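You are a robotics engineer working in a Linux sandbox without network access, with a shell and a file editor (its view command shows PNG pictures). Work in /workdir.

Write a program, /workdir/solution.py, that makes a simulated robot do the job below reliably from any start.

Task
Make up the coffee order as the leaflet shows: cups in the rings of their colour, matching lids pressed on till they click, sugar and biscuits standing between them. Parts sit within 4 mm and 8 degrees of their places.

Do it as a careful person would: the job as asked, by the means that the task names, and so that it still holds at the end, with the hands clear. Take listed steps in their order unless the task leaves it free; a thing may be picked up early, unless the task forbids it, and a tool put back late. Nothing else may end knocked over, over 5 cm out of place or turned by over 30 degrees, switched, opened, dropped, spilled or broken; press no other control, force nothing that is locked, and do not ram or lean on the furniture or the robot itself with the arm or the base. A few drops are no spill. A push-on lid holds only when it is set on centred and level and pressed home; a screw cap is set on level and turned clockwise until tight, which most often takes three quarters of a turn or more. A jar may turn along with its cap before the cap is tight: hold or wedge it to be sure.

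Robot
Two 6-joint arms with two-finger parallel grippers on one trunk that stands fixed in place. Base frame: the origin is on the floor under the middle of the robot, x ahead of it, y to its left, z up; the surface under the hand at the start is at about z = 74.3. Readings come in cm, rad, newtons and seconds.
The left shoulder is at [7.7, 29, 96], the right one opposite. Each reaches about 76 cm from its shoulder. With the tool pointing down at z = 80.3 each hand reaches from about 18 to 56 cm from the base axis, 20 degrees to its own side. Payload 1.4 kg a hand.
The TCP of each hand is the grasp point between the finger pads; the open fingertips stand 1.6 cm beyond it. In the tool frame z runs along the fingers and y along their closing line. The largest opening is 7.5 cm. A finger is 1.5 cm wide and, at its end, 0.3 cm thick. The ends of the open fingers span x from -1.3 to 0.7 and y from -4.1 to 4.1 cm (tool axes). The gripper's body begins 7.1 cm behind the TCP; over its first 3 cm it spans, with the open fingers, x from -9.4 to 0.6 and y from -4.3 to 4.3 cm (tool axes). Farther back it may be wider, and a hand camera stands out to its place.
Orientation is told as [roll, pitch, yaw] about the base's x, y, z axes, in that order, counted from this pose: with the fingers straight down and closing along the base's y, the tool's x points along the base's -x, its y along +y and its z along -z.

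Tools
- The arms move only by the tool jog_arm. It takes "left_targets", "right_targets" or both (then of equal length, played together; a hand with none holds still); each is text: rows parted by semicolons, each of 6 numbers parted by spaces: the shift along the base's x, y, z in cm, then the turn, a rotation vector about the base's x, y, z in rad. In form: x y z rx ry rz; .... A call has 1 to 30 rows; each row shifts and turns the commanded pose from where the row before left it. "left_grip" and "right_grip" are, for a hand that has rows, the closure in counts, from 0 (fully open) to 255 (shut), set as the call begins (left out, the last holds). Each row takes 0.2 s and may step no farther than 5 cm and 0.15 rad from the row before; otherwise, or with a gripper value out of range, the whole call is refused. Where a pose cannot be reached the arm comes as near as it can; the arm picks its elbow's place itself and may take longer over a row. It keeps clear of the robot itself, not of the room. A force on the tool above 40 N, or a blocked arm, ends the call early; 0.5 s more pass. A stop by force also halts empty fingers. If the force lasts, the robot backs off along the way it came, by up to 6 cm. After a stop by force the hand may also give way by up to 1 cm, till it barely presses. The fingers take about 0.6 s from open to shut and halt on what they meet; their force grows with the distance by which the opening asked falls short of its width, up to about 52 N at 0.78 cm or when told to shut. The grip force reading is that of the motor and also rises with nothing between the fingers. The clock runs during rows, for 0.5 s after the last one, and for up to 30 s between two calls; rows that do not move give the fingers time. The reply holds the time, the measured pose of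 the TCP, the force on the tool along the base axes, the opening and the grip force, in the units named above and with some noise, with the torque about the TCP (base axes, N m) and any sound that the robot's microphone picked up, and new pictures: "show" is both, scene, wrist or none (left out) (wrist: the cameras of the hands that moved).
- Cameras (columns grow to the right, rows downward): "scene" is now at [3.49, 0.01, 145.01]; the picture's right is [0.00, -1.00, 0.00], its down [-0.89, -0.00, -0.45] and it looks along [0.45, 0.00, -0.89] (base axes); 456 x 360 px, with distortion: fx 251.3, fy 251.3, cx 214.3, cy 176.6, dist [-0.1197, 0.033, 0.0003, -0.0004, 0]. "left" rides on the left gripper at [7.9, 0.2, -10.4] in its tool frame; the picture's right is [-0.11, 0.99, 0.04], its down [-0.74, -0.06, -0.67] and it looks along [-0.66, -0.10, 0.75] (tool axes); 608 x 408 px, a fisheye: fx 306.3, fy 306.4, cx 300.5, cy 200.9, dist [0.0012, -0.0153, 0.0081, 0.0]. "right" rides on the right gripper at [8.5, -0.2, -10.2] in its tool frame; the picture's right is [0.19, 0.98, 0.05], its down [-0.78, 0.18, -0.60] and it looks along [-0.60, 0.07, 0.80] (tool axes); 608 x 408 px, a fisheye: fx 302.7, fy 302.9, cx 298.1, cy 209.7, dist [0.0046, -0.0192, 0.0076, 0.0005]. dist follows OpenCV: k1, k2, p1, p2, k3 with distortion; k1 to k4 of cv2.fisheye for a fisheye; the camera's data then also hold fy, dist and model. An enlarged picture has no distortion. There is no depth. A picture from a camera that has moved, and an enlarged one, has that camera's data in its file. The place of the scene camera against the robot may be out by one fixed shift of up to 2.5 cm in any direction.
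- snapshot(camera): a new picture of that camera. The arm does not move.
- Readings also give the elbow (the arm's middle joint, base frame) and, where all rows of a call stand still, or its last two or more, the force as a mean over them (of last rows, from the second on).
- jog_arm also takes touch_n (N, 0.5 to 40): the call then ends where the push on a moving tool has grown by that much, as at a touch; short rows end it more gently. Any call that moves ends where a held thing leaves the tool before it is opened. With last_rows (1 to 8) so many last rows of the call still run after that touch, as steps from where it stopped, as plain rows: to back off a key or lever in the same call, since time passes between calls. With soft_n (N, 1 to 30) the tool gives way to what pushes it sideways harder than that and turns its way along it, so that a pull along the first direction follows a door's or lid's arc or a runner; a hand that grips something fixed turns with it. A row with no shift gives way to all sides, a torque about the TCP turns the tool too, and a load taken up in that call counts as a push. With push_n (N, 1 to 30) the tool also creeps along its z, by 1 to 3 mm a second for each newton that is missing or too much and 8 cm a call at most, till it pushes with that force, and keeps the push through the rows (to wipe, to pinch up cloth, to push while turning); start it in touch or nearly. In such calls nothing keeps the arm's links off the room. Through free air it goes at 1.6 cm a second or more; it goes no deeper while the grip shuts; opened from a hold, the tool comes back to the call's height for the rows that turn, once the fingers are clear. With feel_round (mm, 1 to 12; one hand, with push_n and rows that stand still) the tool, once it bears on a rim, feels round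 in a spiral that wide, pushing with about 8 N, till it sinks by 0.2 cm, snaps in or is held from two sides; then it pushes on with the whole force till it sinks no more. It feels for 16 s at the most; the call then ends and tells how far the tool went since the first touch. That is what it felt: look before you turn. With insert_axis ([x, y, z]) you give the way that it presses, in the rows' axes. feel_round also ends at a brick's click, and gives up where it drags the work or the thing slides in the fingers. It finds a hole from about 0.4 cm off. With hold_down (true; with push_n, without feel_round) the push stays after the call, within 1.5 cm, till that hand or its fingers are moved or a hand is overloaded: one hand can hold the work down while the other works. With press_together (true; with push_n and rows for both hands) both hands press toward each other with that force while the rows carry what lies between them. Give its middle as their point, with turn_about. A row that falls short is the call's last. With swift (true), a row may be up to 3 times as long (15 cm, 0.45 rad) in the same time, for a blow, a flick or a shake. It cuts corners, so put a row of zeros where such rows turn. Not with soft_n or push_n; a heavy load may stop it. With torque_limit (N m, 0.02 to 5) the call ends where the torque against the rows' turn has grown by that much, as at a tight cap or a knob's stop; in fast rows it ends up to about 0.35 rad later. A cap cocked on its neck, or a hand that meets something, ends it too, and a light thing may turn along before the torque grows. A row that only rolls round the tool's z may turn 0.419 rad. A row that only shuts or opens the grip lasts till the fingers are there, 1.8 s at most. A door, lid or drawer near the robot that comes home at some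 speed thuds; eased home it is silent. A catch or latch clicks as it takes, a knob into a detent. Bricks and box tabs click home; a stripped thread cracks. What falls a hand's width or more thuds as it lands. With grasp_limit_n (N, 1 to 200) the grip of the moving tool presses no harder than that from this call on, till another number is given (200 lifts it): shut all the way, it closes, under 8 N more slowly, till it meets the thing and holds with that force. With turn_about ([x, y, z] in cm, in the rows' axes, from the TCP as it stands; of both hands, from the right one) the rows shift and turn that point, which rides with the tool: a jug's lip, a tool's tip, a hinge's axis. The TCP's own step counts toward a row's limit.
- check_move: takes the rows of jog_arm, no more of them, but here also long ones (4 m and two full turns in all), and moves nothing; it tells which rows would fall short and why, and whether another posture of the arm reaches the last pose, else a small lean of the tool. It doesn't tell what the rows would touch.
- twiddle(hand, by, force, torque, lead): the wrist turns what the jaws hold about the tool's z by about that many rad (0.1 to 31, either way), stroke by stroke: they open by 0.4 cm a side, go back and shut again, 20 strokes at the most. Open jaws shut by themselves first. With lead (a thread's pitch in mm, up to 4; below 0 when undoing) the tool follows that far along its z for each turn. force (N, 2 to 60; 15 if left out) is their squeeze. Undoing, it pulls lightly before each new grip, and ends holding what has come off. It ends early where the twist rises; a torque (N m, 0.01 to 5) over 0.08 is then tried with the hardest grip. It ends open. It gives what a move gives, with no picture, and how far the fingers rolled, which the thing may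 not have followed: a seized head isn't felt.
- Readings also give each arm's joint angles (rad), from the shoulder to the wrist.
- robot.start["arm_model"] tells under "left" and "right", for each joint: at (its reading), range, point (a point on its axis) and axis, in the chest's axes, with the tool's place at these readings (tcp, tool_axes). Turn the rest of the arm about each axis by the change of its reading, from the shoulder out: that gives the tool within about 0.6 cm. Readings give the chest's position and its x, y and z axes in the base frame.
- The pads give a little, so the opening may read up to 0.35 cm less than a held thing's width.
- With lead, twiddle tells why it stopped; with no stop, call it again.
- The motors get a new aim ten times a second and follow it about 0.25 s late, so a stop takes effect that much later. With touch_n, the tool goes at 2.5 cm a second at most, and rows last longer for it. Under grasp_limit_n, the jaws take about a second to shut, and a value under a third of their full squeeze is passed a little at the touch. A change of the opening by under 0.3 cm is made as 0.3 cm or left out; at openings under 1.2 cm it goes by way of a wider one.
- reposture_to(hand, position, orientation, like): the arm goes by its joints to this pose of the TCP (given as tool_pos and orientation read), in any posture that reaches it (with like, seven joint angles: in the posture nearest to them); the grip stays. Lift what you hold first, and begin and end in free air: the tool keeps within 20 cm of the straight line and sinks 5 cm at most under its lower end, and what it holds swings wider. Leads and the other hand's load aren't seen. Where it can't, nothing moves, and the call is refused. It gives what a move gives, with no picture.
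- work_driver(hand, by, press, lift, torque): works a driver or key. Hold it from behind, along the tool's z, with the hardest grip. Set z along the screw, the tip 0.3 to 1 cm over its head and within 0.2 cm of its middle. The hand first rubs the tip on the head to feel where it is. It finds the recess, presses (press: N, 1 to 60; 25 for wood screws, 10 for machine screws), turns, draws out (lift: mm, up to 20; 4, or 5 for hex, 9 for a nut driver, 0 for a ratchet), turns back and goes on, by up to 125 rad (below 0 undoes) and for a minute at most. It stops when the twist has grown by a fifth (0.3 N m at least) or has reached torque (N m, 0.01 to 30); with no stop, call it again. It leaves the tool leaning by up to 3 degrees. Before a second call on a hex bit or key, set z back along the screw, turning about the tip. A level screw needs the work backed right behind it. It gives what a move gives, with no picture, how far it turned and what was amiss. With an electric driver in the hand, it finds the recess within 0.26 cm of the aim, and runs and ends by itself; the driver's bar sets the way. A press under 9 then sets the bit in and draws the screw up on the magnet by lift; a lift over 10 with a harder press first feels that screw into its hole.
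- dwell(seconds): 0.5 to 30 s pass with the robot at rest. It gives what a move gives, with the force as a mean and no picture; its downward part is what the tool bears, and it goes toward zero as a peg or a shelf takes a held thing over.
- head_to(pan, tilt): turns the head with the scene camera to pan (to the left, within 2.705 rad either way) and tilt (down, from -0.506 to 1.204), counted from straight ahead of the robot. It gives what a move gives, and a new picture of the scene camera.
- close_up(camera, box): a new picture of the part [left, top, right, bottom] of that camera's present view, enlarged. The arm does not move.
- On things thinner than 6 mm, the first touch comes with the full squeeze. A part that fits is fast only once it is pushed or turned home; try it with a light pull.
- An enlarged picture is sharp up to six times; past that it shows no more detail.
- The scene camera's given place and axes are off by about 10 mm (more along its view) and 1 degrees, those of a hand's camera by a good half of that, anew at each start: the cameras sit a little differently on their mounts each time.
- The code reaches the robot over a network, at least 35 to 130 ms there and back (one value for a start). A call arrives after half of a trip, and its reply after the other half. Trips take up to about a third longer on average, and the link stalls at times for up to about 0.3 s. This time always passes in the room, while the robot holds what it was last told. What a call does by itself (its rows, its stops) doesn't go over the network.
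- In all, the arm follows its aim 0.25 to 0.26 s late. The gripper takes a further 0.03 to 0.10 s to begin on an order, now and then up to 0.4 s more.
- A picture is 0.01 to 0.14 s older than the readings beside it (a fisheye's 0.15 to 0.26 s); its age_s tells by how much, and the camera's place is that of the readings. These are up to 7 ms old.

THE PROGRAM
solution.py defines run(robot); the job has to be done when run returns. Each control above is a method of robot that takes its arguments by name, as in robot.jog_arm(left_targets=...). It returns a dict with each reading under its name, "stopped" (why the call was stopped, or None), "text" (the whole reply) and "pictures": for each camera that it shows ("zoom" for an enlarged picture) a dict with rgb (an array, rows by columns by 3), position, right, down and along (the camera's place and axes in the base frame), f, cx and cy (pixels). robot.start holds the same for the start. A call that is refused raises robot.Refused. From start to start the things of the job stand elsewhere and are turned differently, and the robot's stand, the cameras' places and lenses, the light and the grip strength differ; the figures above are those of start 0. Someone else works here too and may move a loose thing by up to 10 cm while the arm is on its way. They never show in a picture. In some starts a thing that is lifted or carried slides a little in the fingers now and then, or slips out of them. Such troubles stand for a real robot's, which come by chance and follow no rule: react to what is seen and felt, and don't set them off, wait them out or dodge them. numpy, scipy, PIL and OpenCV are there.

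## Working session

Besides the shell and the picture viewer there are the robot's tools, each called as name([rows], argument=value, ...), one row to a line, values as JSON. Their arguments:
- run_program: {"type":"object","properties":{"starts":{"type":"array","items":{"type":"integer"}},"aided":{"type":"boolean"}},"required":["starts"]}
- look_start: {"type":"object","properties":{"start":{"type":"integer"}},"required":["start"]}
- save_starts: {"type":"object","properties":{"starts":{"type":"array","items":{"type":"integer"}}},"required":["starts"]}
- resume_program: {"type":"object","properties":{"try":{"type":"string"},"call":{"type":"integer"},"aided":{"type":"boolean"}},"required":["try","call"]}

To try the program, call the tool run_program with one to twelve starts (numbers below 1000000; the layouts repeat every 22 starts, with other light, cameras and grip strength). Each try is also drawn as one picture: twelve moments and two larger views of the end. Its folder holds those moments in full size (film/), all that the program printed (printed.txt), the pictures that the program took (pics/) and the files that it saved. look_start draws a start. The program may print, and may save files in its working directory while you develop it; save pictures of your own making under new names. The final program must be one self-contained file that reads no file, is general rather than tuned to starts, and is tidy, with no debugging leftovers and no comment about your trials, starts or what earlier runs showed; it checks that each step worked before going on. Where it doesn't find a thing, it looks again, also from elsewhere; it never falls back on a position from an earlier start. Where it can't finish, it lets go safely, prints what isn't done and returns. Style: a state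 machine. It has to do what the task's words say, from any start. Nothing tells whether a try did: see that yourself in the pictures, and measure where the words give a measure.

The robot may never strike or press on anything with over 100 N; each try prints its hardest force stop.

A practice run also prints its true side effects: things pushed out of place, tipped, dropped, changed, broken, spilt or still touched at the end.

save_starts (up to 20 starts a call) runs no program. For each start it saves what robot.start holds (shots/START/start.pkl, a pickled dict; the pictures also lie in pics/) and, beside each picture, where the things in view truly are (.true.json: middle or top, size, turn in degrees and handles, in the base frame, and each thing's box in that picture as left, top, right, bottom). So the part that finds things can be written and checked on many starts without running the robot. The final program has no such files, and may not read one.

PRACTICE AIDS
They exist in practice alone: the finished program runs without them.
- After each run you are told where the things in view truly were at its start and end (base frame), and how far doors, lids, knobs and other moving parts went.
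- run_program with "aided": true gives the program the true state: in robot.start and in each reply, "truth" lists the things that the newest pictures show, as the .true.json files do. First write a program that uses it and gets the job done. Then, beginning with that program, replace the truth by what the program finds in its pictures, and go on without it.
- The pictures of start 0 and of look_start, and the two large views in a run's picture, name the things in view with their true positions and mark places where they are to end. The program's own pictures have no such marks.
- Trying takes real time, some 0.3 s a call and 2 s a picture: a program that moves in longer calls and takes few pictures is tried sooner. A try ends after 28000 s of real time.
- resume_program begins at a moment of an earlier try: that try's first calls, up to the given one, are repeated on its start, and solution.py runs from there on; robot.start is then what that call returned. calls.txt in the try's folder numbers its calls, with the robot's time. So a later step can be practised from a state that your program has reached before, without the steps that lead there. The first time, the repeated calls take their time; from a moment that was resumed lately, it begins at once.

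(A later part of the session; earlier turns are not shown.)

View /workdir/v/a.png

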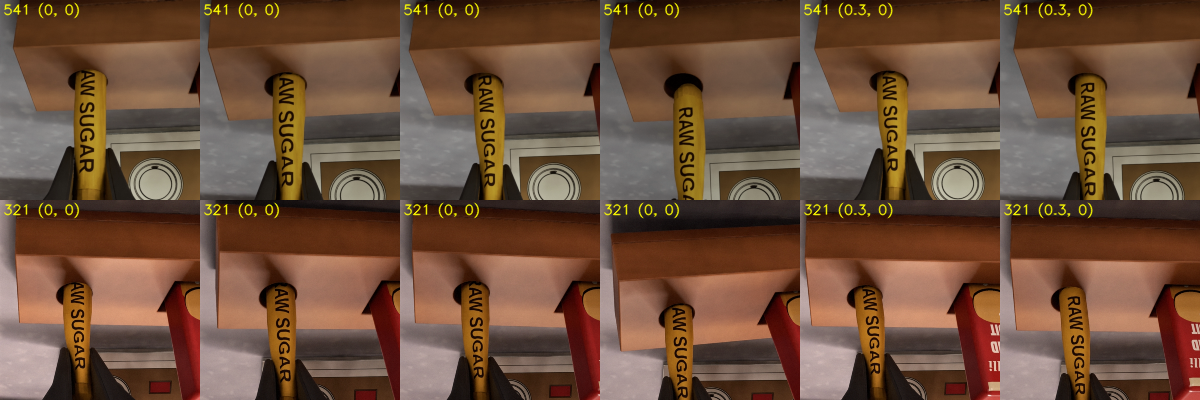

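```bash
cd /workdir && ls && wc -l parts/* && cat mk.sh && cat parts/6_job.py
```

```text
dev
mk.sh
mont.py
parts
parts_run17
parts_run19
parts_run20b
parts_run22
parts_run25
parts_run32
parts_run33
parts_run34
parts_run35
parts_run9
pics
runs
shots
solution.py
start0
v
   158 parts/1_base.py
   622 parts/2_shapes.py
   366 parts/3_arm.py
   284 parts/4_plan.py
   166 parts/5_scene.py
   659 parts/6_job.py
  2255 total
#!/bin/sh
# mk.sh [final|extra.py]
cd /workdir
if [ "$1" = final ]; then cat parts/*.py > solution.py; else cat parts/*.py dev/tail.py $1 > solution.py; fi
python3 -c "import ast;ast.parse(open('solution.py').read())" && wc -l solution.py
python3 dev/lint.py
# ---------------------------------------------------------------- the job

TABLE_GUESS = 74.0
# Where a hand looks at the carrier from: its offset from it, on its own side, lean and swerve.
LOOKOUTS = [((-14, 12, 23), 10, 0), ((-8, 30, 17), 20, 17), ((6, 30, 17), 25, 0),
            ((2, 16, 15), 25, 17), ((-8, 7, 14), 25, -17), ((-12, -4, 15), 25, 0),
            ((-6, 5, 21), 5, 17)]
# Where a hand searches the table from: its place on its own side, its heading and its lean.
SEARCH_POSTS = [(26, 34, 24, 0.5, 0), (26, 38, 18, 0.0, -24), (32, 26, 24, 0.0, 0),
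                (26, 14, 18, 0.0, -24), (28, 16, 24, -0.5, 0)]
# Where a hand watches a seat from while the other fills it: its offset, on its own side.
WATCH_POSTS = np.array([(-5.5, 19, 26), (-13, 15, 26), (3, 19.5, 26)])
# Where a part that caught on the rim of its seat is aimed next, in the tool's heading.
PECKS = 0.2 * np.array([(0, 0, 0), (0, 0, 0), (1, 0, 0), (-1, 0, 0), (0, 1, 0), (0, -1, 0)])
AIM_HEIGHTS = np.array([5.6, 3.4, 2.1, 1.5, 0.9, 0.3])
MOST_OFF, MOST_TILT = 0.4, 8 * DEG
MOST_LAG = 0.065
MOST_ATTEMPTS = 12
LID_FORCE = 31


class State(Enum):
    CALIBRATE = auto()
    SURVEY = auto()
    SEARCH = auto()
    COMB = auto()
    CHOOSE = auto()
    PEEK = auto()
    APPROACH = auto()
    GRASP = auto()
    CARRY = auto()
    MEASURE = auto()
    AIM = auto()
    THREAD = auto()
    INSERT = auto()
    RELEASE = auto()
    CHECK = auto()
    HAND_OVER = auto()
    PUT_BACK = auto()
    BACK_OFF = auto()
    TRACE = auto()
    REVIEW = auto()
    FINISH = auto()
    DONE = auto()


HOLDING = (State.CARRY, State.MEASURE, State.AIM, State.THREAD, State.INSERT, State.HAND_OVER)
AT_WORK = (State.PEEK, State.APPROACH, State.GRASP, *HOLDING, State.RELEASE, State.CHECK)
SEARCHING = (State.SEARCH, State.COMB, State.TRACE)


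class Job:
    """The state machine: each state has a method of its name, which gives the next state."""

    def __init__(self, robot):
        self.link = Link(robot)
        self.head = Head(self.link)
        self.arms = [Arm(self.link, name) for name in ("left", "right")]
        self.scene = None
        self.plan = None
        self.offer = None           # the plan of a hand that holds the part out to the other
        self.gripped = None         # the part as the fingers took it, in the tool's axes
        self.held = None            # the same as it was last seen
        self.watcher_offset = None  # from the frame of the watching hand to that of the other
        self.attempts = Counter()   # by the name of the part
        self.visits = Counter()     # of each state since the plan was made

    def run(self):
        state = State.CALIBRATE
        while state is not State.DONE:
            self.visits[state] += 1
            try:
                state = getattr(self, state.name.lower())()
            except Slipped:
                state = State.BACK_OFF
            except (self.link.robot.Refused, ValueError, cv2.error) as trouble:
                print(f"{state.name} could not go on: {trouble}")
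                state = self.after_trouble(state)
        seats = self.scene.seats if self.scene else seats_of_the_order()
        undone = [seat.name for seat in seats if not seat.part]
        print("Not done: " + ", ".join(undone) if undone else "The order is made up.")

    def after_trouble(self, state):
        """The state that follows a refused call or a picture that can't be measured."""
        if state in HOLDING and (self.plan.seat or self.plan.hands_over):
            return State.PUT_BACK
        if state in AT_WORK:
            return State.BACK_OFF
        if state in SEARCHING:
            return State.SURVEY
        return State.DONE if state is State.FINISH else State.FINISH

    # helpers

    def planner(self):
        return Planner(self.arms, self.scene.carrier, self.scene.things())

    def screens(self):
        others = [thing for thing in self.scene.things() if thing is not self.plan.part]
        return self.hands() + others

    def hands(self):
        return [part for arm in self.arms for part in arm.parts()]

    def park(self):
        self.watcher_offset = None
        for arm in self.arms:
            arm.park()

    def sight_carrier(self, arm, calibration):
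        """Look at the carrier from each lookout; tells from how many it was found."""
        count = 0
        for offset, lean, swerve in LOOKOUTS:
            middle = calibration.carrier.position
            place = middle + np.multiply(offset, (1, arm.side, 1))
            arm.face(place, bearing(middle - place) + arm.side * swerve * DEG, lean)
            if arm.fingertips_match < 0.85:
                arm.find_fingertips()
            view = arm.look()
            found = find_carrier(view, calibration.carrier, 7, np.array([-5, 0, 5]) * DEG,
                                 arm.parts())
            if found.match > 0.55:
                calibration.add(arm, view, found)
                calibration.solve()
                count += 1
        arm.park()
        return count

    def look_round(self, place):
        """Enlarged pictures of the place from the head, and from two sides with the nearer hand."""
        arm, box = self.arms[int(place[1] < 0)], place + lattice((-6, 6), (-6, 6), (-3, 5))
        views = [self.head.look(box)]
        for swerve in (-0.8, 0.8):
            arm.face(place, bearing(place - arm.shoulder) + swerve, 10, point=(-3, 0, 17))
            views.append(arm.look(box))
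        arm.park()
        return views

    def follow(self, part, changes, lost_at):
        """Look for a fallen part where the table has changed, first near where it was lost."""
        changes = sorted(changes, key=lambda c: (5 + norm(c[1][:2] - lost_at)) / min(c[0], 8))
        leads = [(place, [change]) for area, place, change in changes if area > 1]
        for place, views in leads[:3] + [(np.r_[lost_at, self.scene.table + 3], [])]:
            near = self.look_round(place)
            found = locate(views + near, part, place, self.scene.things())
            likely = part.kind != "stick" or yellowness(near, found) > 0.22
            if likely and self.scene.add_stray(found):
                break

    def open_seats(self):
        """The seats of the leaflet's first step that is neither done nor given up."""
        seats = [seat for seat in self.scene.seats
                 if seat.is_ready() and self.attempts[seat.name] < MOST_ATTEMPTS]
        return [seat for seat in seats if seat.kind == seats[0].kind]

    def see_held(self):
        """The part as it hangs in the fingers; it may have slid along their faces and, unless it
        is a lid held by its dome, turned. A stick's sides fit at any height, so its foot is also
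        sought lower down."""
        views, screens, tool = self.look_at(self.hanging()), self.screens(), self.plan.arm.pose()
        part, handling = self.gripped.moved(tool), HANDLING[self.held.kind]
        yaw = part.kind == "biscuit"
        doubt, faces = doubts(0.3, 0.2, handling.sway, yaw), tool[:3, [2, 0, 1]]
        found = best_match(fit(views, each, doubt, screens) for each in (part, part.from_near()))
        swing = 0 if part.kind == "lid" and self.plan.part.stands() else 24
        slid = [seek(views, part, handling.slide, doubts(0.3, 0.3, swing / 6, yaw), screens, faces,
                     depths=(-0.15, 0, 0.15), angles=[angle * DEG])
                for angle in range(-swing, swing + 1, 4)]
        better = [each for each in slid if norm(each.position - part.position) < handling.slide
                  and each.match > found.match + 0.08 and each.seen > found.seen]
        found = max(better, key=worth, default=found)
        found = best_match([found, fit(views, self.hanging(), doubt, screens, window=0.12)])
        sags = np.arange(0, 1.7, 0.4) if part.kind == "stick" else ()
        lower = [found.moved(frame(position=-sag * found.pose[:3, 2])) for sag in sags]
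        return best_match([found] + [fit(views, each, doubt, screens) for each in lower])

    def shut(self, width):
        """Shut the fingers on the part, but no further than to the width."""
        arm, kind = self.plan.arm, self.held.kind
        arm.grip(width, grasp_limit_n=HANDLING[kind].squeeze)
        arm.least_width = 0.1 if kind == "stick" else 0.6 * self.plan.grip.width

    def grip_feels_right(self):
        width, felt = self.plan.grip.width, self.plan.arm.width()
        return (0.1 if self.plan.part.kind == "stick" else width - 0.45) < felt < width + 0.45

    def if_held(self, found, state):
        """Take over how the part was found in the fingers; gives the state if it's well held.
        For a stick that isn't seen the fingers feel, by shutting all the way."""
        if found.match > (FAIR_MATCH if self.grip_feels_right() else GOOD_MATCH):
            self.held = found.moved(inv(self.plan.arm.pose()))
        elif self.held.kind == "stick":
            self.shut(0)
        elif not self.grip_feels_right() and self.plan.seat:
            return State.PUT_BACK
        return state

    def see_loose(self, part):
        """The part under the open hand. Its height at rest is known better than it is seen."""
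        arm, screens = self.plan.arm, self.screens()
        if not part.stands() and part.kind not in SLIM:
            view = arm.look_at(part, 2.0)
            return seek(view, part, 2.0, doubts(0.7, 0.7, 2, 2), screens, view.pose[:3, :3])
        part = part.moved(frame(position=(self.plan.part.position - part.position) * UP))
        yaw = 10 * (part.kind == "biscuit" or not part.stands())
        view, doubt = arm.look_at(part, 1.5), doubts(1, 0.06, 0, yaw)
        fits = [seek(view, part, 1.5, doubt, screens)]
        if part.kind == "biscuit" and part.stands() and fits[0].match < GOOD_MATCH:
            leaned = [part.centred(part.middle(), part.pose[:3, :3] @ by) for by in POCKET_LEANS]
            fits += [seek(view, each, 1.5, doubt, screens) for each in leaned]
        return best_match(fits)

    def watcher(self):
        return next(arm for arm in self.arms if arm is not self.plan.arm)

    def look_at(self, part):
        """Enlarged pictures of the part from the hand at work and, if it watches, the other."""
        views = [self.plan.arm.look_at(part, 2.0)]
        if self.watcher_offset is not None:
            views.append(self.watcher().look_at(part, 2.5))
            views[1].pose = self.watcher_offset @ views[1].pose
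        return views

    def hanging(self):
        return self.held.moved(self.plan.arm.pose())

    def watch_post(self):
        """The post from which the other hand sees most of the seat's mouth, across the view of
        the hand at work."""
        plan, watcher = self.plan, self.watcher()
        mouth = put(plan.goal, revolved([(1, self.rim()), (1, self.rim() + 1.5)], 12))
        ahead = unit((plan.goal[:3, 3] - put(plan.release, HAND_CAMERA)) * (1, 1, 0))

        def merit(post):
            eye = put(post, HAND_CAMERA)
            hidden = sum(part.hides(eye, mouth).mean()
                         for part in self.scene.seated(self.scene.carrier))
            across = norm(np.cross(ahead, unit((plan.goal[:3, 3] - eye) * (1, 1, 0))))
            return min(across, 0.8) - 2 * hidden

        place = (*plan.goal[:2, 3], self.scene.table)
        return max((watcher.stance(place + offset, bearing(-offset), 30)
                    for offset in WATCH_POSTS * (1, watcher.side, 1)), key=merit)

    def look_by_seat(self, part, carrier):
        """Pictures of the part that are set right by the carrier's marks next to it, with the
        things that hide it in them."""
        views, screens = self.look_at(part), self.hands() + self.scene.seated(carrier)
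        for view in views:
            seen = fit(view, carrier, doubts(0.3, 0), screens + [part], window=0.5)
            view.pose = shifted(view.pose, carrier.position - seen.position)
        return views, screens + [carrier]

    def see_by_seat(self, part, carrier, doubt):
        views, screens = self.look_by_seat(part, carrier)
        return fit(views, part, doubt, screens, window=0.5)

    def see_at_hole(self, carrier):
        """The held stick as seen, the level way from its foot to its hole, and its print."""
        views, screens = self.look_by_seat(self.hanging(), carrier)
        stick = fit(views, self.hanging(), doubts(0.15, 0, 2), screens, window=0.5)
        foot = fit(views, replace(stick, name="foot of a stick"), doubts(0.15, 0.05, 5), screens)
        way = self.plan.goal[:3, 3] - foot.world(max(0.2, -self.over_rim()) * UP)
        return stick, way * (1, 1, 0), [print_of(view, stick, screens) for view in views]

    def see_seat(self, carrier):
        """Find the goal anew from the carrier in the hand's picture; gives the carrier as seen."""
        if self.plan.seat:
            arm = self.plan.arm
            view = arm.look()
            screens = arm.parts() + [self.hanging()] + self.scene.seated(carrier)
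            known = self.scene.carrier
            level = replace(known, pose=frame(known.pose[:3, :3], carrier.position))
            found = fit(view, level, doubts(0.4, 0.3, 0.5, 0.7), screens, window=0.7)
            carrier = found if found.match > FAIR_MATCH else carrier
            self.plan.goal = self.plan.seat.pose(carrier)
        return carrier

    def tool_goal(self, height):
        """The tool's pose that holds the part as it is to stand, at this height over its goal."""
        goal = self.plan.goal
        twist = yaw_of(inv(goal) @ self.plan.release @ self.held.pose)
        if self.held.kind == "biscuit":
            twist -= wrapped(twist, np.pi)
        return shifted(goal @ upright((0, 0, 0), twist), height * UP) @ inv(self.held.pose)

    def peck(self, state):
        """How far beside its seat the part is aimed, after so many visits of the state."""
        return turn(bearing(self.plan.release[:3, 2]) * UP) @ PECKS[self.visits[state] % len(PECKS)]

    def foot(self):
        return put(self.plan.arm.pose(), self.held.position)

    def rim(self):
        """The height of the seat's rim over the goal."""
        return HANDLING[self.held.kind].depth * self.held.scale if self.plan.seat else 0.0

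    def over_rim(self):
        return self.foot()[2] - self.plan.goal[2, 3] - self.rim()

    def lift(self):
        """Take the held part straight up to the height of travel."""
< truncated lines 337-378 >
....head] + self.arms:
            owner.errors = np.zeros_like(owner.errors)
        return State.CALIBRATE if self.visits[State.CALIBRATE] < 3 else State.FINISH

    def survey(self):
        """With the arms out of the way, find the carrier and all that stands round it."""
        scene = self.scene
        self.park()
        scene.look_over(self.head)
        scene.loose = list(scene.strays)
        scene.take_stock(scene.overviews, nearest=18, farthest=63)
        scene.outset = scene.outset or (scene.overviews, list(scene.loose))
        return State.CHOOSE

    def search(self):
        """A part of this step hasn't been found: look for it from the hands, which also see better
        than the head what stands close to the robot's plate."""
        scene, views = self.scene, []
        for arm in self.arms:
            for x, y, height, heading, lean in SEARCH_POSTS:
                arm.face((x, y * arm.side, scene.table + height), heading * arm.side, lean)
                views.append(arm.look())
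            arm.park()
        scene.loose = [thing for thing in scene.loose if thing in scene.strays
                       or thing.kind not in ("cup", "lid") or thing.position[0] > PLATE_EDGE + 6]
        scene.take_stock(views, nearest=12, farthest=70)
        return State.CHOOSE

    def comb(self):
        """A part is still missing: look wherever the table has changed since the outset."""
        scene = self.scene
        before, loose = scene.outset
        known = loose + scene.loose + scene.seated(scene.carrier)
        for name in dict.fromkeys(seat.name for seat in self.open_seats()):
            if scene.missing(name):
                self.follow(Thing(name, np.eye(4), scene.carrier.scale),
                            scene.changes(before, known), scene.carrier.position[:2])
        return State.CHOOSE

    def choose(self):
        """Pick the next move of this step: that of a fallen part first, then the hardest."""
        scene, seats = self.scene, self.open_seats()
        if not seats:
            return State.REVIEW
        names = dict.fromkeys(seat.name for seat in seats)
        plans = [self.planner().first_move(parts, named(seats, name)) for name in names
                 if (parts := named(scene.strays, name) or named(scene.loose, name))]
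        plans = [plan for plan in plans if plan.merit > 0]
        if plans:
            self.plan = min(plans, key=lambda plan: (plan.part not in scene.strays, plan.merit))
            self.held = None
            self.attempts[self.plan.part.name] += 1
            self.visits.clear()
            return State.PEEK if self.plan.is_blind() else State.APPROACH
        for state in (State.SEARCH, State.COMB):
            if not self.visits[state]:
                return state
        self.attempts.update(dict.fromkeys(names, MOST_ATTEMPTS // 2))
        self.visits.clear()
        return State.SURVEY

    def peek(self):
        """The hand won't see the part from above, so it measures its place from ahead."""
        plan, part = self.plan, self.plan.part
        plan.arm.face((PLATE_EDGE + 10, part.position[1], self.scene.table + 14), 0, -30)
        found = self.see_loose(part.from_near())
        if found.match < FAIR_MATCH:
            return self.not_there()
        part.pose, plan.grasp = found.pose, found.pose @ inv(part.pose) @ plan.grasp
        return State.APPROACH

    def approach(self):
        """Come down over the part with open fingers, steering by pictures if they can show it."""
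        plan, arm, up = self.plan, self.plan.arm, self.plan.way_up()
        part = plan.part.from_near()
        to_top = (part.corners() @ up).max() - (put(plan.grasp, FINGER_ENDS) @ up).min()
        near = shifted(plan.grasp, (to_top + 3.5) * up)
        over = self.planner().raised(shifted(near, 3 * up), 4.6)
        if not (arm.move(over, width=plan.grip.opening) and arm.move(near, pace=2)):
            return self.balk()
        for height in (2.0, 1.0, 0.4):
            if not self.visits[State.PEEK]:
                found = self.see_loose(part)
                if found.match < FAIR_MATCH:
                    return self.not_there()
                part, plan.grasp = found, found.pose @ inv(part.pose) @ plan.grasp
            if not arm.edge_to(shifted(plan.grasp, (to_top + height) * plan.way_up())):
                return self.balk()
        if norm(np.cross(gap(plan.grasp, arm.pose())[:3], plan.way_up())) > 0.6:
            return self.balk()
        self.held = replace(plan.part, pose=inv(plan.grasp) @ part.pose)
        return State.GRASP

    def grasp(self):
        """Go down round the part, shut the fingers on it and lift it."""
        plan, arm, kind, up = self.plan, self.plan.arm, self.held.kind, self.plan.way_up()
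        depth = gap(arm.pose(), plan.grasp)[:3] @ up
        if arm.lower(depth, stride=1.0, give=0.5 if kind == "lid" else 0.9, up=up) > 0.4:
            return self.balk()
        self.held = self.held.moved(inv(arm.pose()) @ plan.grasp)
        self.held.pose[1, 3] = 0
        if kind == "stick":
            self.held.name = "held stick"
        self.gripped = self.held
        self.shut(plan.grip.width / 2 if kind == "stick" else 0)
        if not self.grip_feels_right():
            return State.BACK_OFF
        self.link.snaps = 0
        if self.offer:
            giver, self.offer = self.offer.arm, None
            giver.step_back()
        if under_plate(plan.part):
            arm.edge_by(max(PLATE_BOTTOM - 1.6 - plan.part.top(), 0.5) * up, pace=0.4)
            arm.edge_by((under_plate(self.hanging()) + 0.5, 0, 0))
        arm.edge_by(2.4 * UP, pace=0.4)
        self.lift()
        return self.if_held(self.see_held(), State.CARRY)

    def carry(self):
        """Take the part over everything else to above its goal."""
        plan, arm = self.plan, self.plan.arm
        self.lift()
        over = self.planner().raised(plan.release, norm(self.held.position))
        arm.edge_to(over, pace=2.5)
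        if norm(gap(over, arm.pose())[:3]) > 2.5:
            if self.visits[State.CARRY] < 3:
                return State.CARRY
            if plan.seat or plan.hands_over:
                return State.PUT_BACK
        return State.MEASURE

    def measure(self):
        """See how the part hangs over its goal; the other hand helps to see a slim one."""
        scene, plan, watcher = self.scene, self.plan, self.watcher()
        self.watcher_offset = None
        if plan.seat and self.held.kind in SLIM:
            watcher.move(self.watch_post(), rest=3)
            seen = scene.see_carrier(watcher, doubts(1, 1, 1, 3), self.hands() + [self.hanging()])
            if norm(seen.corners() - scene.carrier.corners(), axis=1).max() > 2:
                scene.move_carrier(seen)
            if seen.match > FAIR_MATCH:
                self.watcher_offset = self.see_seat(scene.carrier).pose @ inv(seen.pose)
        return self.if_held(self.see_held(), State.HAND_OVER if plan.hands_over else State.AIM)

    def aim(self):
        """Come down to just over the rim of the seat, steering by pictures of the carrier."""
        plan, arm, carrier = self.plan, self.plan.arm, self.scene.carrier
        aside, threads = self.peck(State.INSERT), plan.seat and self.held.kind == "stick"
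        heights = AIM_HEIGHTS[:-2] if threads else AIM_HEIGHTS
        for height in heights[heights < max(self.over_rim() - 0.4, 2.2)]:
            tool = shifted(self.tool_goal(self.rim() + height), aside)
            if height > 2.0:
                arm.edge_to(tool)
            else:
                arm.edge_by(put(tool, self.held.position) - self.foot())
            carrier = self.see_seat(carrier)
            if height == AIM_HEIGHTS[-3] and self.watcher_offset is not None:
                found = self.see_by_seat(self.hanging(), carrier, doubts(0.15, 0.1, 1))
                if found.match > FAIR_MATCH:
                    self.held = found.moved(inv(arm.pose()))
                elif self.visits[State.AIM] < 3:
                    self.lift()
                    return State.MEASURE
        if threads:
            return State.THREAD
        plan.goal = shifted(plan.goal, aside)
        miss = norm((self.foot() - plan.goal[:3, 3])[:2])
        if miss < HANDLING[self.held.kind].aim + 0.02 * self.visits[State.AIM] or not plan.seat:
            return State.INSERT
        arm.edge_by(2.5 * UP)
        return State.AIM if self.visits[State.AIM] < 12 else State.PUT_BACK

    def thread(self):
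        """Steer a stick into its hole in small steps. A catch on the rim isn't felt and would
        kink the stick, so it is drawn back as soon as it strays or its print stays behind."""
        carrier, leeway = self.see_seat(self.scene.carrier), 0.01 * self.visits[State.THREAD]
        aside, free_print = 0.25 * self.peck(State.THREAD), None
        for _ in range(20):
            stick, way, seen_print = self.see_at_hole(carrier)
            height, lag = self.over_rim(), print_lag(free_print or seen_print, seen_print)
            room = HANDLING["stick"].aim + leeway + 0.4 * abs(height)
            if stick.match < FAIR_MATCH or norm(way + aside) > room or abs(lag) > MOST_LAG + leeway:
                break
            if height < -1:
                return State.INSERT
            if height > 0.25:
                free_print = seen_print
            self.plan.arm.steer(self.foot(), way + aside, down=0.22)
        self.lift()
        return State.MEASURE if self.visits[State.THREAD] < 25 else State.PUT_BACK

    def insert(self):
        """Lower the part into its seat; a lid is pressed till it snaps."""
        plan, arm, kind = self.plan, self.plan.arm, self.held.kind
        if self.over_rim() > -0.1:
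            arm.edge_by(put(plan.goal, (self.rim() - 0.2) * UP) - self.foot())
        depth = self.foot()[2] - plan.goal[2, 3] - (0.15 if kind == "stick" else 0.0)
        left = arm.lower(depth, stride=0.5, give=1.0)
        if kind == "biscuit" and left > 0.5:
            arm.wiggle(0.9)
            left = arm.lower(self.foot()[2] - plan.goal[2, 3], stride=0.5, give=0.6)
        home = left < 0.5 or not plan.seat
        if plan.seat and kind == "lid":
            if left < self.rim() + 0.3 and not self.link.snaps:
                arm.press(LID_FORCE)
            home = self.link.snaps > 0
        if home:
            return State.RELEASE
        arm.relax()
        self.lift()
        most = 2 if kind == "lid" else len(PECKS)
        return State.MEASURE if self.visits[State.INSERT] < most else State.PUT_BACK

    def release(self):
        """Let go and draw the hand up."""
        plan, arm = self.plan, self.plan.arm
        if self.held.kind == "lid" or not plan.seat:
            arm.relax()
        easy_to_find = plan.part.kind not in SLIM and plan.goal[2, 3] < self.scene.table + 0.2
        plan.goal = arm.pose() @ self.held.pose
        arm.grip(plan.grip.opening)
        self.scene.forget(plan.part)
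        arm.edge_by(5 * UP)
        if plan.seat:
            return State.CHECK
        self.withdraw()
        return State.SURVEY if easy_to_find else State.TRACE

    def check(self):
        """See whether the part sits in its seat; a lid shows that by its snap."""
        plan, scene, kind = self.plan, self.scene, self.held.kind
        part = replace(plan.part.from_near(), pose=plan.goal)
        screens = self.hands() + scene.seated(scene.carrier)
        carrier = fit(plan.arm.look(), scene.carrier, doubts(0.4, 0.3, 0.5, 0.7), screens + [part],
                      window=0.9)
        goal = plan.seat.pose(carrier)
        part.pose = goal @ upright((0, 0, 0), yaw_of(part.pose) - yaw_of(goal))
        if kind == "lid":
            found, sits = part, self.link.snaps > 0
        else:
            doubt = doubts(0.2, 0.15, HANDLING[kind].sway, kind == "biscuit")
            found = self.see_by_seat(part, carrier, doubt)
            sits = (found.match > (FAIR_MATCH if kind in SLIM else GOOD_MATCH)
                    and norm(found.middle() - part.middle()) < MOST_OFF
                    and tilt_of(found.pose) < MOST_TILT)
        self.withdraw()
        if not sits:
            return State.TRACE
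        scene.forget(plan.part)
        plan.seat.part = found.moved(inv(carrier.pose))
        return State.SURVEY

    def hand_over(self):
        """An upturned part is held out to the other hand, which takes it by its top."""
        part = replace(self.plan.part, pose=self.hanging().pose)
        planner = self.planner().with_swap(self.plan.part, part)
        planner.things += self.plan.arm.parts()
        plan = planner.move(part, planner.rests(part), [self.watcher()])
        if plan.merit <= 0:
            return State.PUT_BACK
        self.scene.forget(self.plan.part)
        self.offer, self.plan = self.plan, plan
        self.visits.clear()
        return State.APPROACH

    def put_back(self):
        """The part can't go on as it is held: take it to a free spot of the table."""
        self.watcher().park()
        self.plan.arm.balks.append(self.plan.release)
        self.plan = self.planner().way_out(self.plan)
        self.visits.clear()
        return State.CARRY

    def back_off(self):
        """The fingers hold nothing: open them, draw the hand up and see where the part is."""
        plan, arm = self.plan, self.plan.arm
        if self.offer:
            self.plan, self.offer = self.offer, None
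            self.gripped = self.held = plan.part.moved(inv(self.plan.arm.pose()))
            arm.step_back()
            return State.PUT_BACK
        arm.grip(max(plan.grip.opening, arm.width() + 0.7))
        self.withdraw()
        if plan.seat and self.visits[State.MEASURE]:
            return State.CHECK
        return State.TRACE if self.held or plan.part in self.scene.strays else State.SURVEY

    def trace(self):
        """Find where a part has got to that has left the fingers outside its seat."""
        scene, part, lost_at = self.scene, self.plan.part, self.plan.arm.pose()[:2, 3]
        self.park()
        scene.forget(part)
        before = scene.overviews
        scene.look_over(self.head)
        self.follow(part, scene.changes(before, [part]), lost_at)
        return State.SURVEY

    def review(self):
        """See whether the sticks and biscuits, which only stand in their seats, are still there."""
        scene = self.scene
        view = self.head.look(scene.carrier.position + CARRIER_BOX)
        for seat in scene.seats:
            if seat.part and seat.kind in SLIM and not scene.shows_seated([view], seat):
                place = seat.part.moved(scene.carrier.pose).middle()
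                if not scene.shows_seated(self.look_round(place), seat):
                    seat.part = None
        return State.SURVEY if self.open_seats() else State.FINISH

    def finish(self):
        """Take the hands clear."""
        self.park()
        return State.DONE


def run(robot):
    Job(robot).run()
```

```bash
cd /workdir && sed -n 335,380p parts/6_job.py && cat parts/3_arm.py
```

```text
            scale = (eye[2] - TABLE_GUESS) / (eye[2] - found.position[2])
            pose = upright(eye + scale * (found.position - eye), yaw_of(found.pose))
            calibration = Calibration(Thing("carrier", pose, scale))
            calibration.add(self.head, view, found)
            sightings = min([self.sight_carrier(arm, calibration) for arm in self.arms])
            if sightings >= 4 and calibration.solve() < 4 * self.visits[State.CALIBRATE]:
                self.scene = Scene(calibration.carrier)
                self.scene.find_leaflet(self.head.look())
                return State.SURVEY
        for owner in [self.head] + self.arms:
            owner.errors = np.zeros_like(owner.errors)
        return State.CALIBRATE if self.visits[State.CALIBRATE] < 3 else State.FINISH

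    def survey(self):
        """With the arms out of the way, find the carrier and all that stands round it."""
        scene = self.scene
        self.park()
        scene.look_over(self.head)
        scene.loose = list(scene.strays)
        scene.take_stock(scene.overviews, nearest=18, farthest=63)
        scene.outset = scene.outset or (scene.overviews, list(scene.loose))
        return State.CHOOSE

    def search(self):
        """A part of this step hasn't been found: look for it from the hands, which also see better
        than the head what stands close to the robot's plate."""
        scene, views = self.scene, []
        for arm in self.arms:
            for x, y, height, heading, lean in SEARCH_POSTS:
                arm.face((x, y * arm.side, scene.table + height), heading * arm.side, lean)
                views.append(arm.look())
            arm.park()
        scene.loose = [thing for thing in scene.loose if thing in scene.strays
                       or thing.kind not in ("cup", "lid") or thing.position[0] > PLATE_EDGE + 6]
        scene.take_stock(views, nearest=12, farthest=70)
        return State.CHOOSE

    def comb(self):
        """A part is still missing: look wherever the table has changed since the outset."""
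        scene = self.scene
        before, loose = scene.outset
        known = loose + scene.loose + scene.seated(scene.carrier)
        for name in dict.fromkeys(seat.name for seat in self.open_seats()):
            if scene.missing(name):
                self.follow(Thing(name, np.eye(4), scene.carrier.scale),
                            scene.changes(before, known), scene.carrier.position[:2])
# ---------------------------------------------------------------- the robot

SHOULDER = np.array([6.0, 30.0, 96.0])
# From each joint to the next, and the axis of each joint, with the forearm level and ahead.
LINKS = np.array([(2, 0, 0), (0, 0, 26.4), (24.5, 0, 6), (7.4, 0, 0), (0, 0, 0), (16.63, 0, -4.4)])
AXES = np.eye(3)[[2, 1, 1, 1, 2, 0]]
TOOL_AHEAD = turn([0, np.pi / 2, 0])
ELBOW_LIMIT, WRIST_LIMITS = 1.48, np.array([1.536, 1.536, 2.059])
# Spread of an arm's errors: joint offsets, joint gains, sag, its base and its camera's turn.
ARM_DOUBT = np.r_[np.array([1.5, 2.5, 2.5, 3, 2, 3]) * DEG, [0.015] * 6,
                  np.array([0.02, 0.02, 0.05]) * DEG, 1.5, 1.5, 0.8, DEG, DEG, [0.5 * DEG] * 4]
JOINT_STIFFNESS = 100 * np.array([80, 80, 80, 10, 10, 10])
# How far the command of a joint may lead it to either side before the joint follows.
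JOINT_PLAY = 0.001 * np.array([4, 5, 3, 4.5, 3.5, 2.5])
HAND_CAMERA = np.array([9.2, 0.0, -11.0])
HEAD_DOUBT = np.array([1.6, 1.6, 2.0, DEG, DEG, DEG])


def counts(width):
    return int(round(255 * (1 - np.clip(width / OPENING, 0, 1))))


class Slipped(Exception):
    """The fingers have shut further than the part in them would let them."""


class Link:
    """The robot's controls, with its newest readings and a count of the snaps that it heard."""

    def __init__(self, robot):
        self.robot = robot
        self.readings = robot.start
        self.snaps = 0

    def call(self, control, **arguments):
        reply = getattr(self.robot, control)(**arguments)
        if "left_tool_pos" in reply:
            self.readings = reply
        self.snaps += any(sound in str(reply.get("heard")) for sound in ("snap", "click"))
        return reply

    def picture(self, camera, box=None):
        if box is None:
            return View(self.call("snapshot", camera=camera)["pictures"][camera])
        return View(self.call("close_up", camera=camera, box=box)["pictures"]["zoom"])


class Head:
    """The scene camera."""

    def __init__(self, link):
        self.link = link
        self.doubt, self.errors = HEAD_DOUBT, np.zeros(6)
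        self.lens = View(link.readings["pictures"]["scene"])

    def turn_to(self, pan, tilt):
        reply = self.link.call("head_to", pan=pan, tilt=tilt)
        self.lens = self.corrected(View(reply["pictures"]["scene"]))

    def camera_pose(self, told):
        return nudged(told, self.errors)

    def corrected(self, view):
        view.pose = self.camera_pose(view.told)
        return view

    def look(self, points=None):
        box = None if points is None else self.corrected(self.lens).box_round(points)
        return self.corrected(self.link.picture("scene", box))


class Arm:
    """One arm with its hand camera. Poses are true ones, unless they are called told."""

    def __init__(self, link, name):
        self.link, self.name = link, name
        self.side = 1 if name == "left" else -1
        self.shoulder = SHOULDER * (1, self.side, 1)
        self.doubt, self.errors = ARM_DOUBT, np.zeros(len(ARM_DOUBT))
        self.lens = View(link.readings["pictures"][name])
        self.told = self.command = self.read_pose()
        self.lead = np.zeros(6)
        self.mount = self.told_mount = inv(self.told) @ self.lens.told
        self.fingertips_match = 0.0
        self.least_width = None  # of the fingers while they hold a part
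        self.balks = []          # poses at which the hand couldn't do its work

    # kinematics

    def joints(self, told):
        """The joint angles of a told pose, and the cm of reach that are left."""
        axes = told[:3, :3] @ TOOL_AHEAD.T
        wrist = told[:3, 3] - axes @ LINKS[5] - self.shoulder
        swing = bearing(wrist)
        pitch, bend, roll = Rotation.from_matrix(turn(-swing * UP) @ axes).as_euler("YZX")
        out, _, up = turn(-swing * UP) @ wrist - LINKS[0] - turn([0, pitch, 0]) @ LINKS[3]
        upper, fore, span = norm(LINKS[1]), norm(LINKS[2]), np.hypot(out, up)
        fold = np.arccos(np.clip((span ** 2 - upper ** 2 - fore ** 2) / (2 * upper * fore), -1, 1))
        lift = np.arctan2(out, up) - np.arctan2(fore * np.sin(fold), upper + fore * np.cos(fold))
        elbow = fold - np.arctan2(LINKS[2, 0], LINKS[2, 2])
        return np.array([swing, lift, elbow, pitch - lift - elbow, bend, roll]), upper + fore - span

    def chain(self, angles):
        """The tool's pose and the joints' places, from the shoulder."""
        axes, places = np.eye(3), [np.zeros(3)]
        for angle, axis, link in zip(angles, AXES, LINKS):
            axes = axes @ turn(angle * axis)
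            places.append(places[-1] + axes @ link)
        return frame(axes @ TOOL_AHEAD, places[-1]), np.array(places)

    def true_pose(self, told):
        offset, gain, sag, base = np.split(self.errors[:-3], [6, 12, 15])
        angles, _ = self.joints(told)
        plain, places = self.chain(angles)
        levers = ((places[5] + places[6]) / 2 - places[1:4]) @ turn(angles[0] * UP)[:, 0]
        bent, _ = self.chain(angles * (1 + gain) + offset + np.r_[0, sag * levers, 0, 0])
        stand = frame(position=self.shoulder)
        return nudged(stand, base) @ bent @ inv(stand @ plain) @ told

    def told_for(self, pose):
        told = pose
        for _ in range(3):
            told = nudged(told, gap(pose, self.true_pose(told)))
        return told

    def slack(self, pose):
        """About how many cm the pose lies inside what the arm can take."""
        return self.told_slack(nudged(pose, gap(pose, self.true_pose(pose))))

    def slack_between(self, start, end):
        """The least slack on the straight way from one told pose to another."""
        step = gap(end, start)
        return min(self.told_slack(nudged(start, share * step)) for share in np.arange(0.1, 1, 0.1))

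    def told_slack(self, told):
        angles, reach = self.joints(told)
        camera = put(told, HAND_CAMERA)
        off_shoulder = norm((camera - self.shoulder)[:2]) - 8.3
        off_plate = max(camera[0] - 18.8, camera[2] - 86.8)
        off_limits = min(*(WRIST_LIMITS - abs(angles[3:])), ELBOW_LIMIT - angles[2])
        return min(reach, off_shoulder, off_plate, 12 * off_limits)

    def trust(self, pose):
        """A merit that is low near the poses at which the hand has balked."""
        steps = [gap(pose, balk) for balk in self.balks]
        return min((0.5 + 0.2 * norm(step[:3]) + norm(step[3:]) for step in steps), default=2)

    def slopes(self):
        """For each joint, the step that the tool makes for a rad of its turn."""
        angles, _ = self.joints(self.told)
        pose, _ = self.chain(angles)
        return np.array([gap(self.chain(angles + row)[0], pose) for row in 1e-4 * np.eye(6)]) / 1e-4

    # senses

    def reading(self, what):
        return self.link.readings[f"{self.name}_{what}"]

    def read_pose(self):
        roll, pitch, yaw = self.reading("orientation")
        return frame(tool_axes(yaw, -pitch, roll), self.reading("tool_pos"))

    def pose(self):
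        return self.true_pose(self.told)

    def width(self):
        return self.reading("gripper_width")

    def camera_in_tool(self):
        return frame(turn(self.errors[-3:])) @ self.mount

    def camera_pose(self, told):
        return self.true_pose(told @ inv(self.told_mount)) @ self.camera_in_tool()

    def look(self, points=None):
        """The hand camera's whole picture, or an enlarged one round the points."""
        self.lens.pose = self.pose() @ self.camera_in_tool()
        view = self.link.picture(self.name, None if points is None else self.lens.box_round(points))
        view.pose, self.told = self.camera_pose(view.told), view.told @ inv(self.told_mount)
        return view

    def look_at(self, thing, margin):
        corners = thing.corners()[::2, None] + margin * lattice((-1, 1), (-1, 1), (-1, 0.5))
        return self.look(corners.reshape(-1, 3))

    def parts(self):
        """The fingers and the palm, as things that hide others."""
        pose, half = self.pose(), self.width() / 2
        return [Thing("left finger", shifted(pose, half * pose[:3, 1])),
                Thing("right finger", shifted(pose, -half * pose[:3, 1])), Thing("palm", pose)]

    def find_fingertips(self):
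        """Learn from the open fingertips in the picture how the camera sits on the hand."""
        view = self.look(put(self.pose(), lattice((-1, 1.5), (-6.2, 6.2), (-1, 2.6))))
        view.pose = self.told_mount
        doubt = doubts(0.7, 0.7, 0.4, 0.4)
        tips = seek(view, Thing("fingertips", np.eye(4)), 2.0, doubt, axes=view.pose[:3, :3],
                    depths=np.arange(-3, 3.1, 0.3))
        if tips.match > self.fingertips_match:
            self.fingertips_match, self.mount = tips.match, inv(tips.pose) @ self.told_mount

    # moves

    def play(self, rows, width=None, **options):
        """Play the rows; tells whether all of them ran."""
        options[f"{self.name}_targets"] = ";".join(" ".join(f"{value:.5f}" for value in row)
                                                   for row in rows)
        if width is not None:
            options[f"{self.name}_grip"], self.least_width = counts(width), None
        reply = self.link.call("jog_arm", **options)
        stopped = reply["stopped"] or "out of reach" in reply["text"]
        self.told = self.read_pose()
        for row in rows:
            before, self.command = self.command, nudged(self.command, row)
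            turns = self.joints(self.command)[0] - self.joints(before)[0]
            self.lead = np.clip(self.lead + turns, -JOINT_PLAY, JOINT_PLAY)
        if stopped:
            self.command, self.lead = self.told, np.zeros(6)
        if self.least_width and self.width() < self.least_width:
            raise Slipped
        return not stopped

    def step(self, step, pace=4.0, rest=2, first=(), **options):
        """After the first rows, ease through the step at up to pace cm a row; then rest."""
        count = int(np.ceil(1.5 * max(norm(step[:3]) / pace, norm(step[3:]) / 0.13, 0.01)))
        along = np.linspace(0, 1, count + 1)
        shares = np.diff(along ** 2 * (3 - 2 * along))
        rows = [*first, *np.outer(shares, step), *np.zeros((rest, 6))]
        return all(self.play(rows[i:i + 30], **options) for i in range(0, len(rows), 30))

    def go_halfway(self, told, **options):
        """Go to a stop on the way to a told pose, if the straight way won't do: the wrist has to
        turn the way round that suits it, and the hand has to pass ahead of the shoulder."""
        step = gap(told, self.told)
        if norm(step[3:]) > 1.3 or norm(step[:2]) > 8 and self.slack_between(self.told, told) < 0.3:
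            angles = (self.joints(told)[0] + self.joints(self.told)[0]) / 2
            x, y, z = (told + self.told)[:3, 3] / 2
            stops = [frame(self.chain(angles)[0][:3, :3], (ahead, y, z))
                     for ahead in np.arange(x, max(x + 1, 38), 2)]
            stop = max(stops, key=lambda each: min(0.5, self.slack_between(self.told, each),
                                                   self.slack_between(each, told)))
            self.step(gap(stop, self.told), **options)

    def move(self, goal, **options):
        """A long move, good to about a cm."""
        told = self.told_for(goal)
        self.go_halfway(told, **options)
        return self.step(gap(told, self.command), **options)

    def stance(self, place, heading, least_lean, point=(0, 0, 0)):
        """The pose with a point in the tool's axes at the place, as near to the heading and the
        lean as the arm allows."""
        outward = bearing(place - self.shoulder)
        heading = np.clip(heading, outward - 1.2, outward + 1.2)
        poses = [frame(tool_axes(heading, lean * DEG), place) @ inv(frame(position=point))
                 for lean in range(least_lean, 50, 3)]
        return max(poses, key=lambda pose: min(self.slack(pose), 1.0))

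    def face(self, place, heading, least_lean, point=(0, 0, 0)):
        self.move(self.stance(place, heading, least_lean, point), rest=3)

    def edge_to(self, goal, pace=1.2):
        """An exact move: each joint that turns back is also taken through its play."""
        told = self.told_for(goal)
        self.go_halfway(told, pace=pace)
        turns = self.joints(told)[0] - self.joints(self.told)[0]
        through = (np.sign(turns) * JOINT_PLAY - self.lead) * np.clip(abs(turns) / 0.0015, 0, 1)
        return self.step(gap(told, self.told), pace, first=[through @ self.slopes()])

    def edge_by(self, shift, pace=1.2):
        return self.edge_to(shifted(self.pose(), shift), pace)

    def steer(self, point, way, down):
        """Step down, and take a point that the tool carries part of a level way. The shoulder and
        the elbow jerk when they turn back, so the base does that, which has play to take up, and
        the wrist, gently, so that the scatter of the steps averages out."""
        steps = np.vstack([self.slopes()[[0, 3]], np.r_[UP, 0, 0, 0]])
        at_point = steps[:, :3] + np.cross(steps[:, 3:], point - self.pose()[:3, 3])
        base, wrist, _ = way @ inv(at_point)
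        return self.edge_to(nudged(self.pose(), (0.8 * base, 0.35 * wrist, -down) @ steps))

    def lower(self, depth, stride, give, up=UP):
        """Go straight down by the depth, or till held back by the give; tells the depth left."""
        bottom, ordered = self.pose()[:3, 3] @ up - depth, depth
        while depth > 0.06 and depth - ordered < give:
            down = np.clip(depth, 0.15, stride)
            ordered = ordered - down if self.edge_by(-down * up) else -np.inf
            depth = self.pose()[:3, 3] @ up - bottom
        return depth

    def wiggle(self, radius):
        """Take the command once round a level circle, so that a caught edge can slip in."""
        loop = np.vstack([np.zeros(3), circle(radius, 0, 10), (radius, 0, 0), np.zeros((3, 3))])
        self.play(np.diff(np.c_[loop, np.zeros_like(loop)], axis=0))

    def press(self, most):
        """Press straight down ever harder, up to so many N or till something snaps."""
        for force in np.arange(6, most + 1, 3.5):
            felt, slopes = np.array(self.reading("ft_force")), self.slopes()
            more = np.r_[np.clip(0.4 * felt[:2], -1, 1), -np.clip(force - felt[2], 2.5, 4.5)]
            bend = (slopes[:, :3] @ more / JOINT_STIFFNESS) @ slopes
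            if not self.step(bend, pace=1.0) or self.link.snaps:
                break

    def relax(self):
        """Take the command back to where the tool is, so that it no longer presses."""
        self.step(gap(self.told, self.command), pace=1.0)

    def grip(self, width, **options):
        for _ in range(3):
            if self.play(np.zeros((5, 6)), width=width, **options):
                break

    def step_back(self):
        """Let go of what the other hand holds and get out of its way."""
        self.grip(OPENING)
        self.edge_by(-6 * self.pose()[:3, 2])
        self.park()

    def park(self):
        """Go aside, out of the head's view of the table, with the hand camera turned to it."""
        aside = frame(tool_axes(-0.5 * self.side, 10 * DEG), (20, 48 * self.side, 100))
        for _ in range(3):
            if norm(gap(aside, self.pose())) > 3:
                self.move(aside, width=OPENING)
                self.command = self.told


class Calibration:
    """Finds the errors of the arms and the head, and the carrier's place and scale."""

    def __init__(self, carrier):
        self.carrier = carrier
        self.sightings = []

    def add(self, owner, view, found):
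        spread = 4 * found.doubt + doubts(0.08, 0.08, 0.12, 0.12)
        weight = np.linalg.cholesky(inv(spread)).T
        self.sightings.append((owner, view.told, view.pose, found, weight))

    def misfits(self):
        rows = []
        for owner, told, assumed, found, weight in self.sightings:
            relative = inv(owner.camera_pose(told)) @ self.carrier.pose
            relative[:3, 3] *= found.scale / self.carrier.scale
            rows.append(weight @ gap(assumed @ relative, found.pose))
        return np.array(rows)

    def solve(self):
        """Fit all errors to the sightings; gives the worst misfit in standard deviations."""
        owners = list(dict.fromkeys(sighting[0] for sighting in self.sightings))
        ends = np.cumsum([5] + [len(owner.doubt) for owner in owners])

        def residuals(values):
            self.carrier = Thing("carrier", upright(values[:3], values[3] * DEG), values[4] / 50)
            for owner, part in zip(owners, np.split(values, ends)[1:]):
                owner.errors = part * owner.doubt
            return np.r_[self.misfits().ravel(), values[5:], (self.carrier.scale - 1) / 0.1]

        carrier = self.carrier
        start = np.r_[carrier.position, yaw_of(carrier.pose) / DEG, 50 * carrier.scale,
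                      np.concatenate([owner.errors / owner.doubt for owner in owners])]
        residuals(least_squares(residuals, start, max_nfev=5).x)
        return abs(self.misfits()).max()
```

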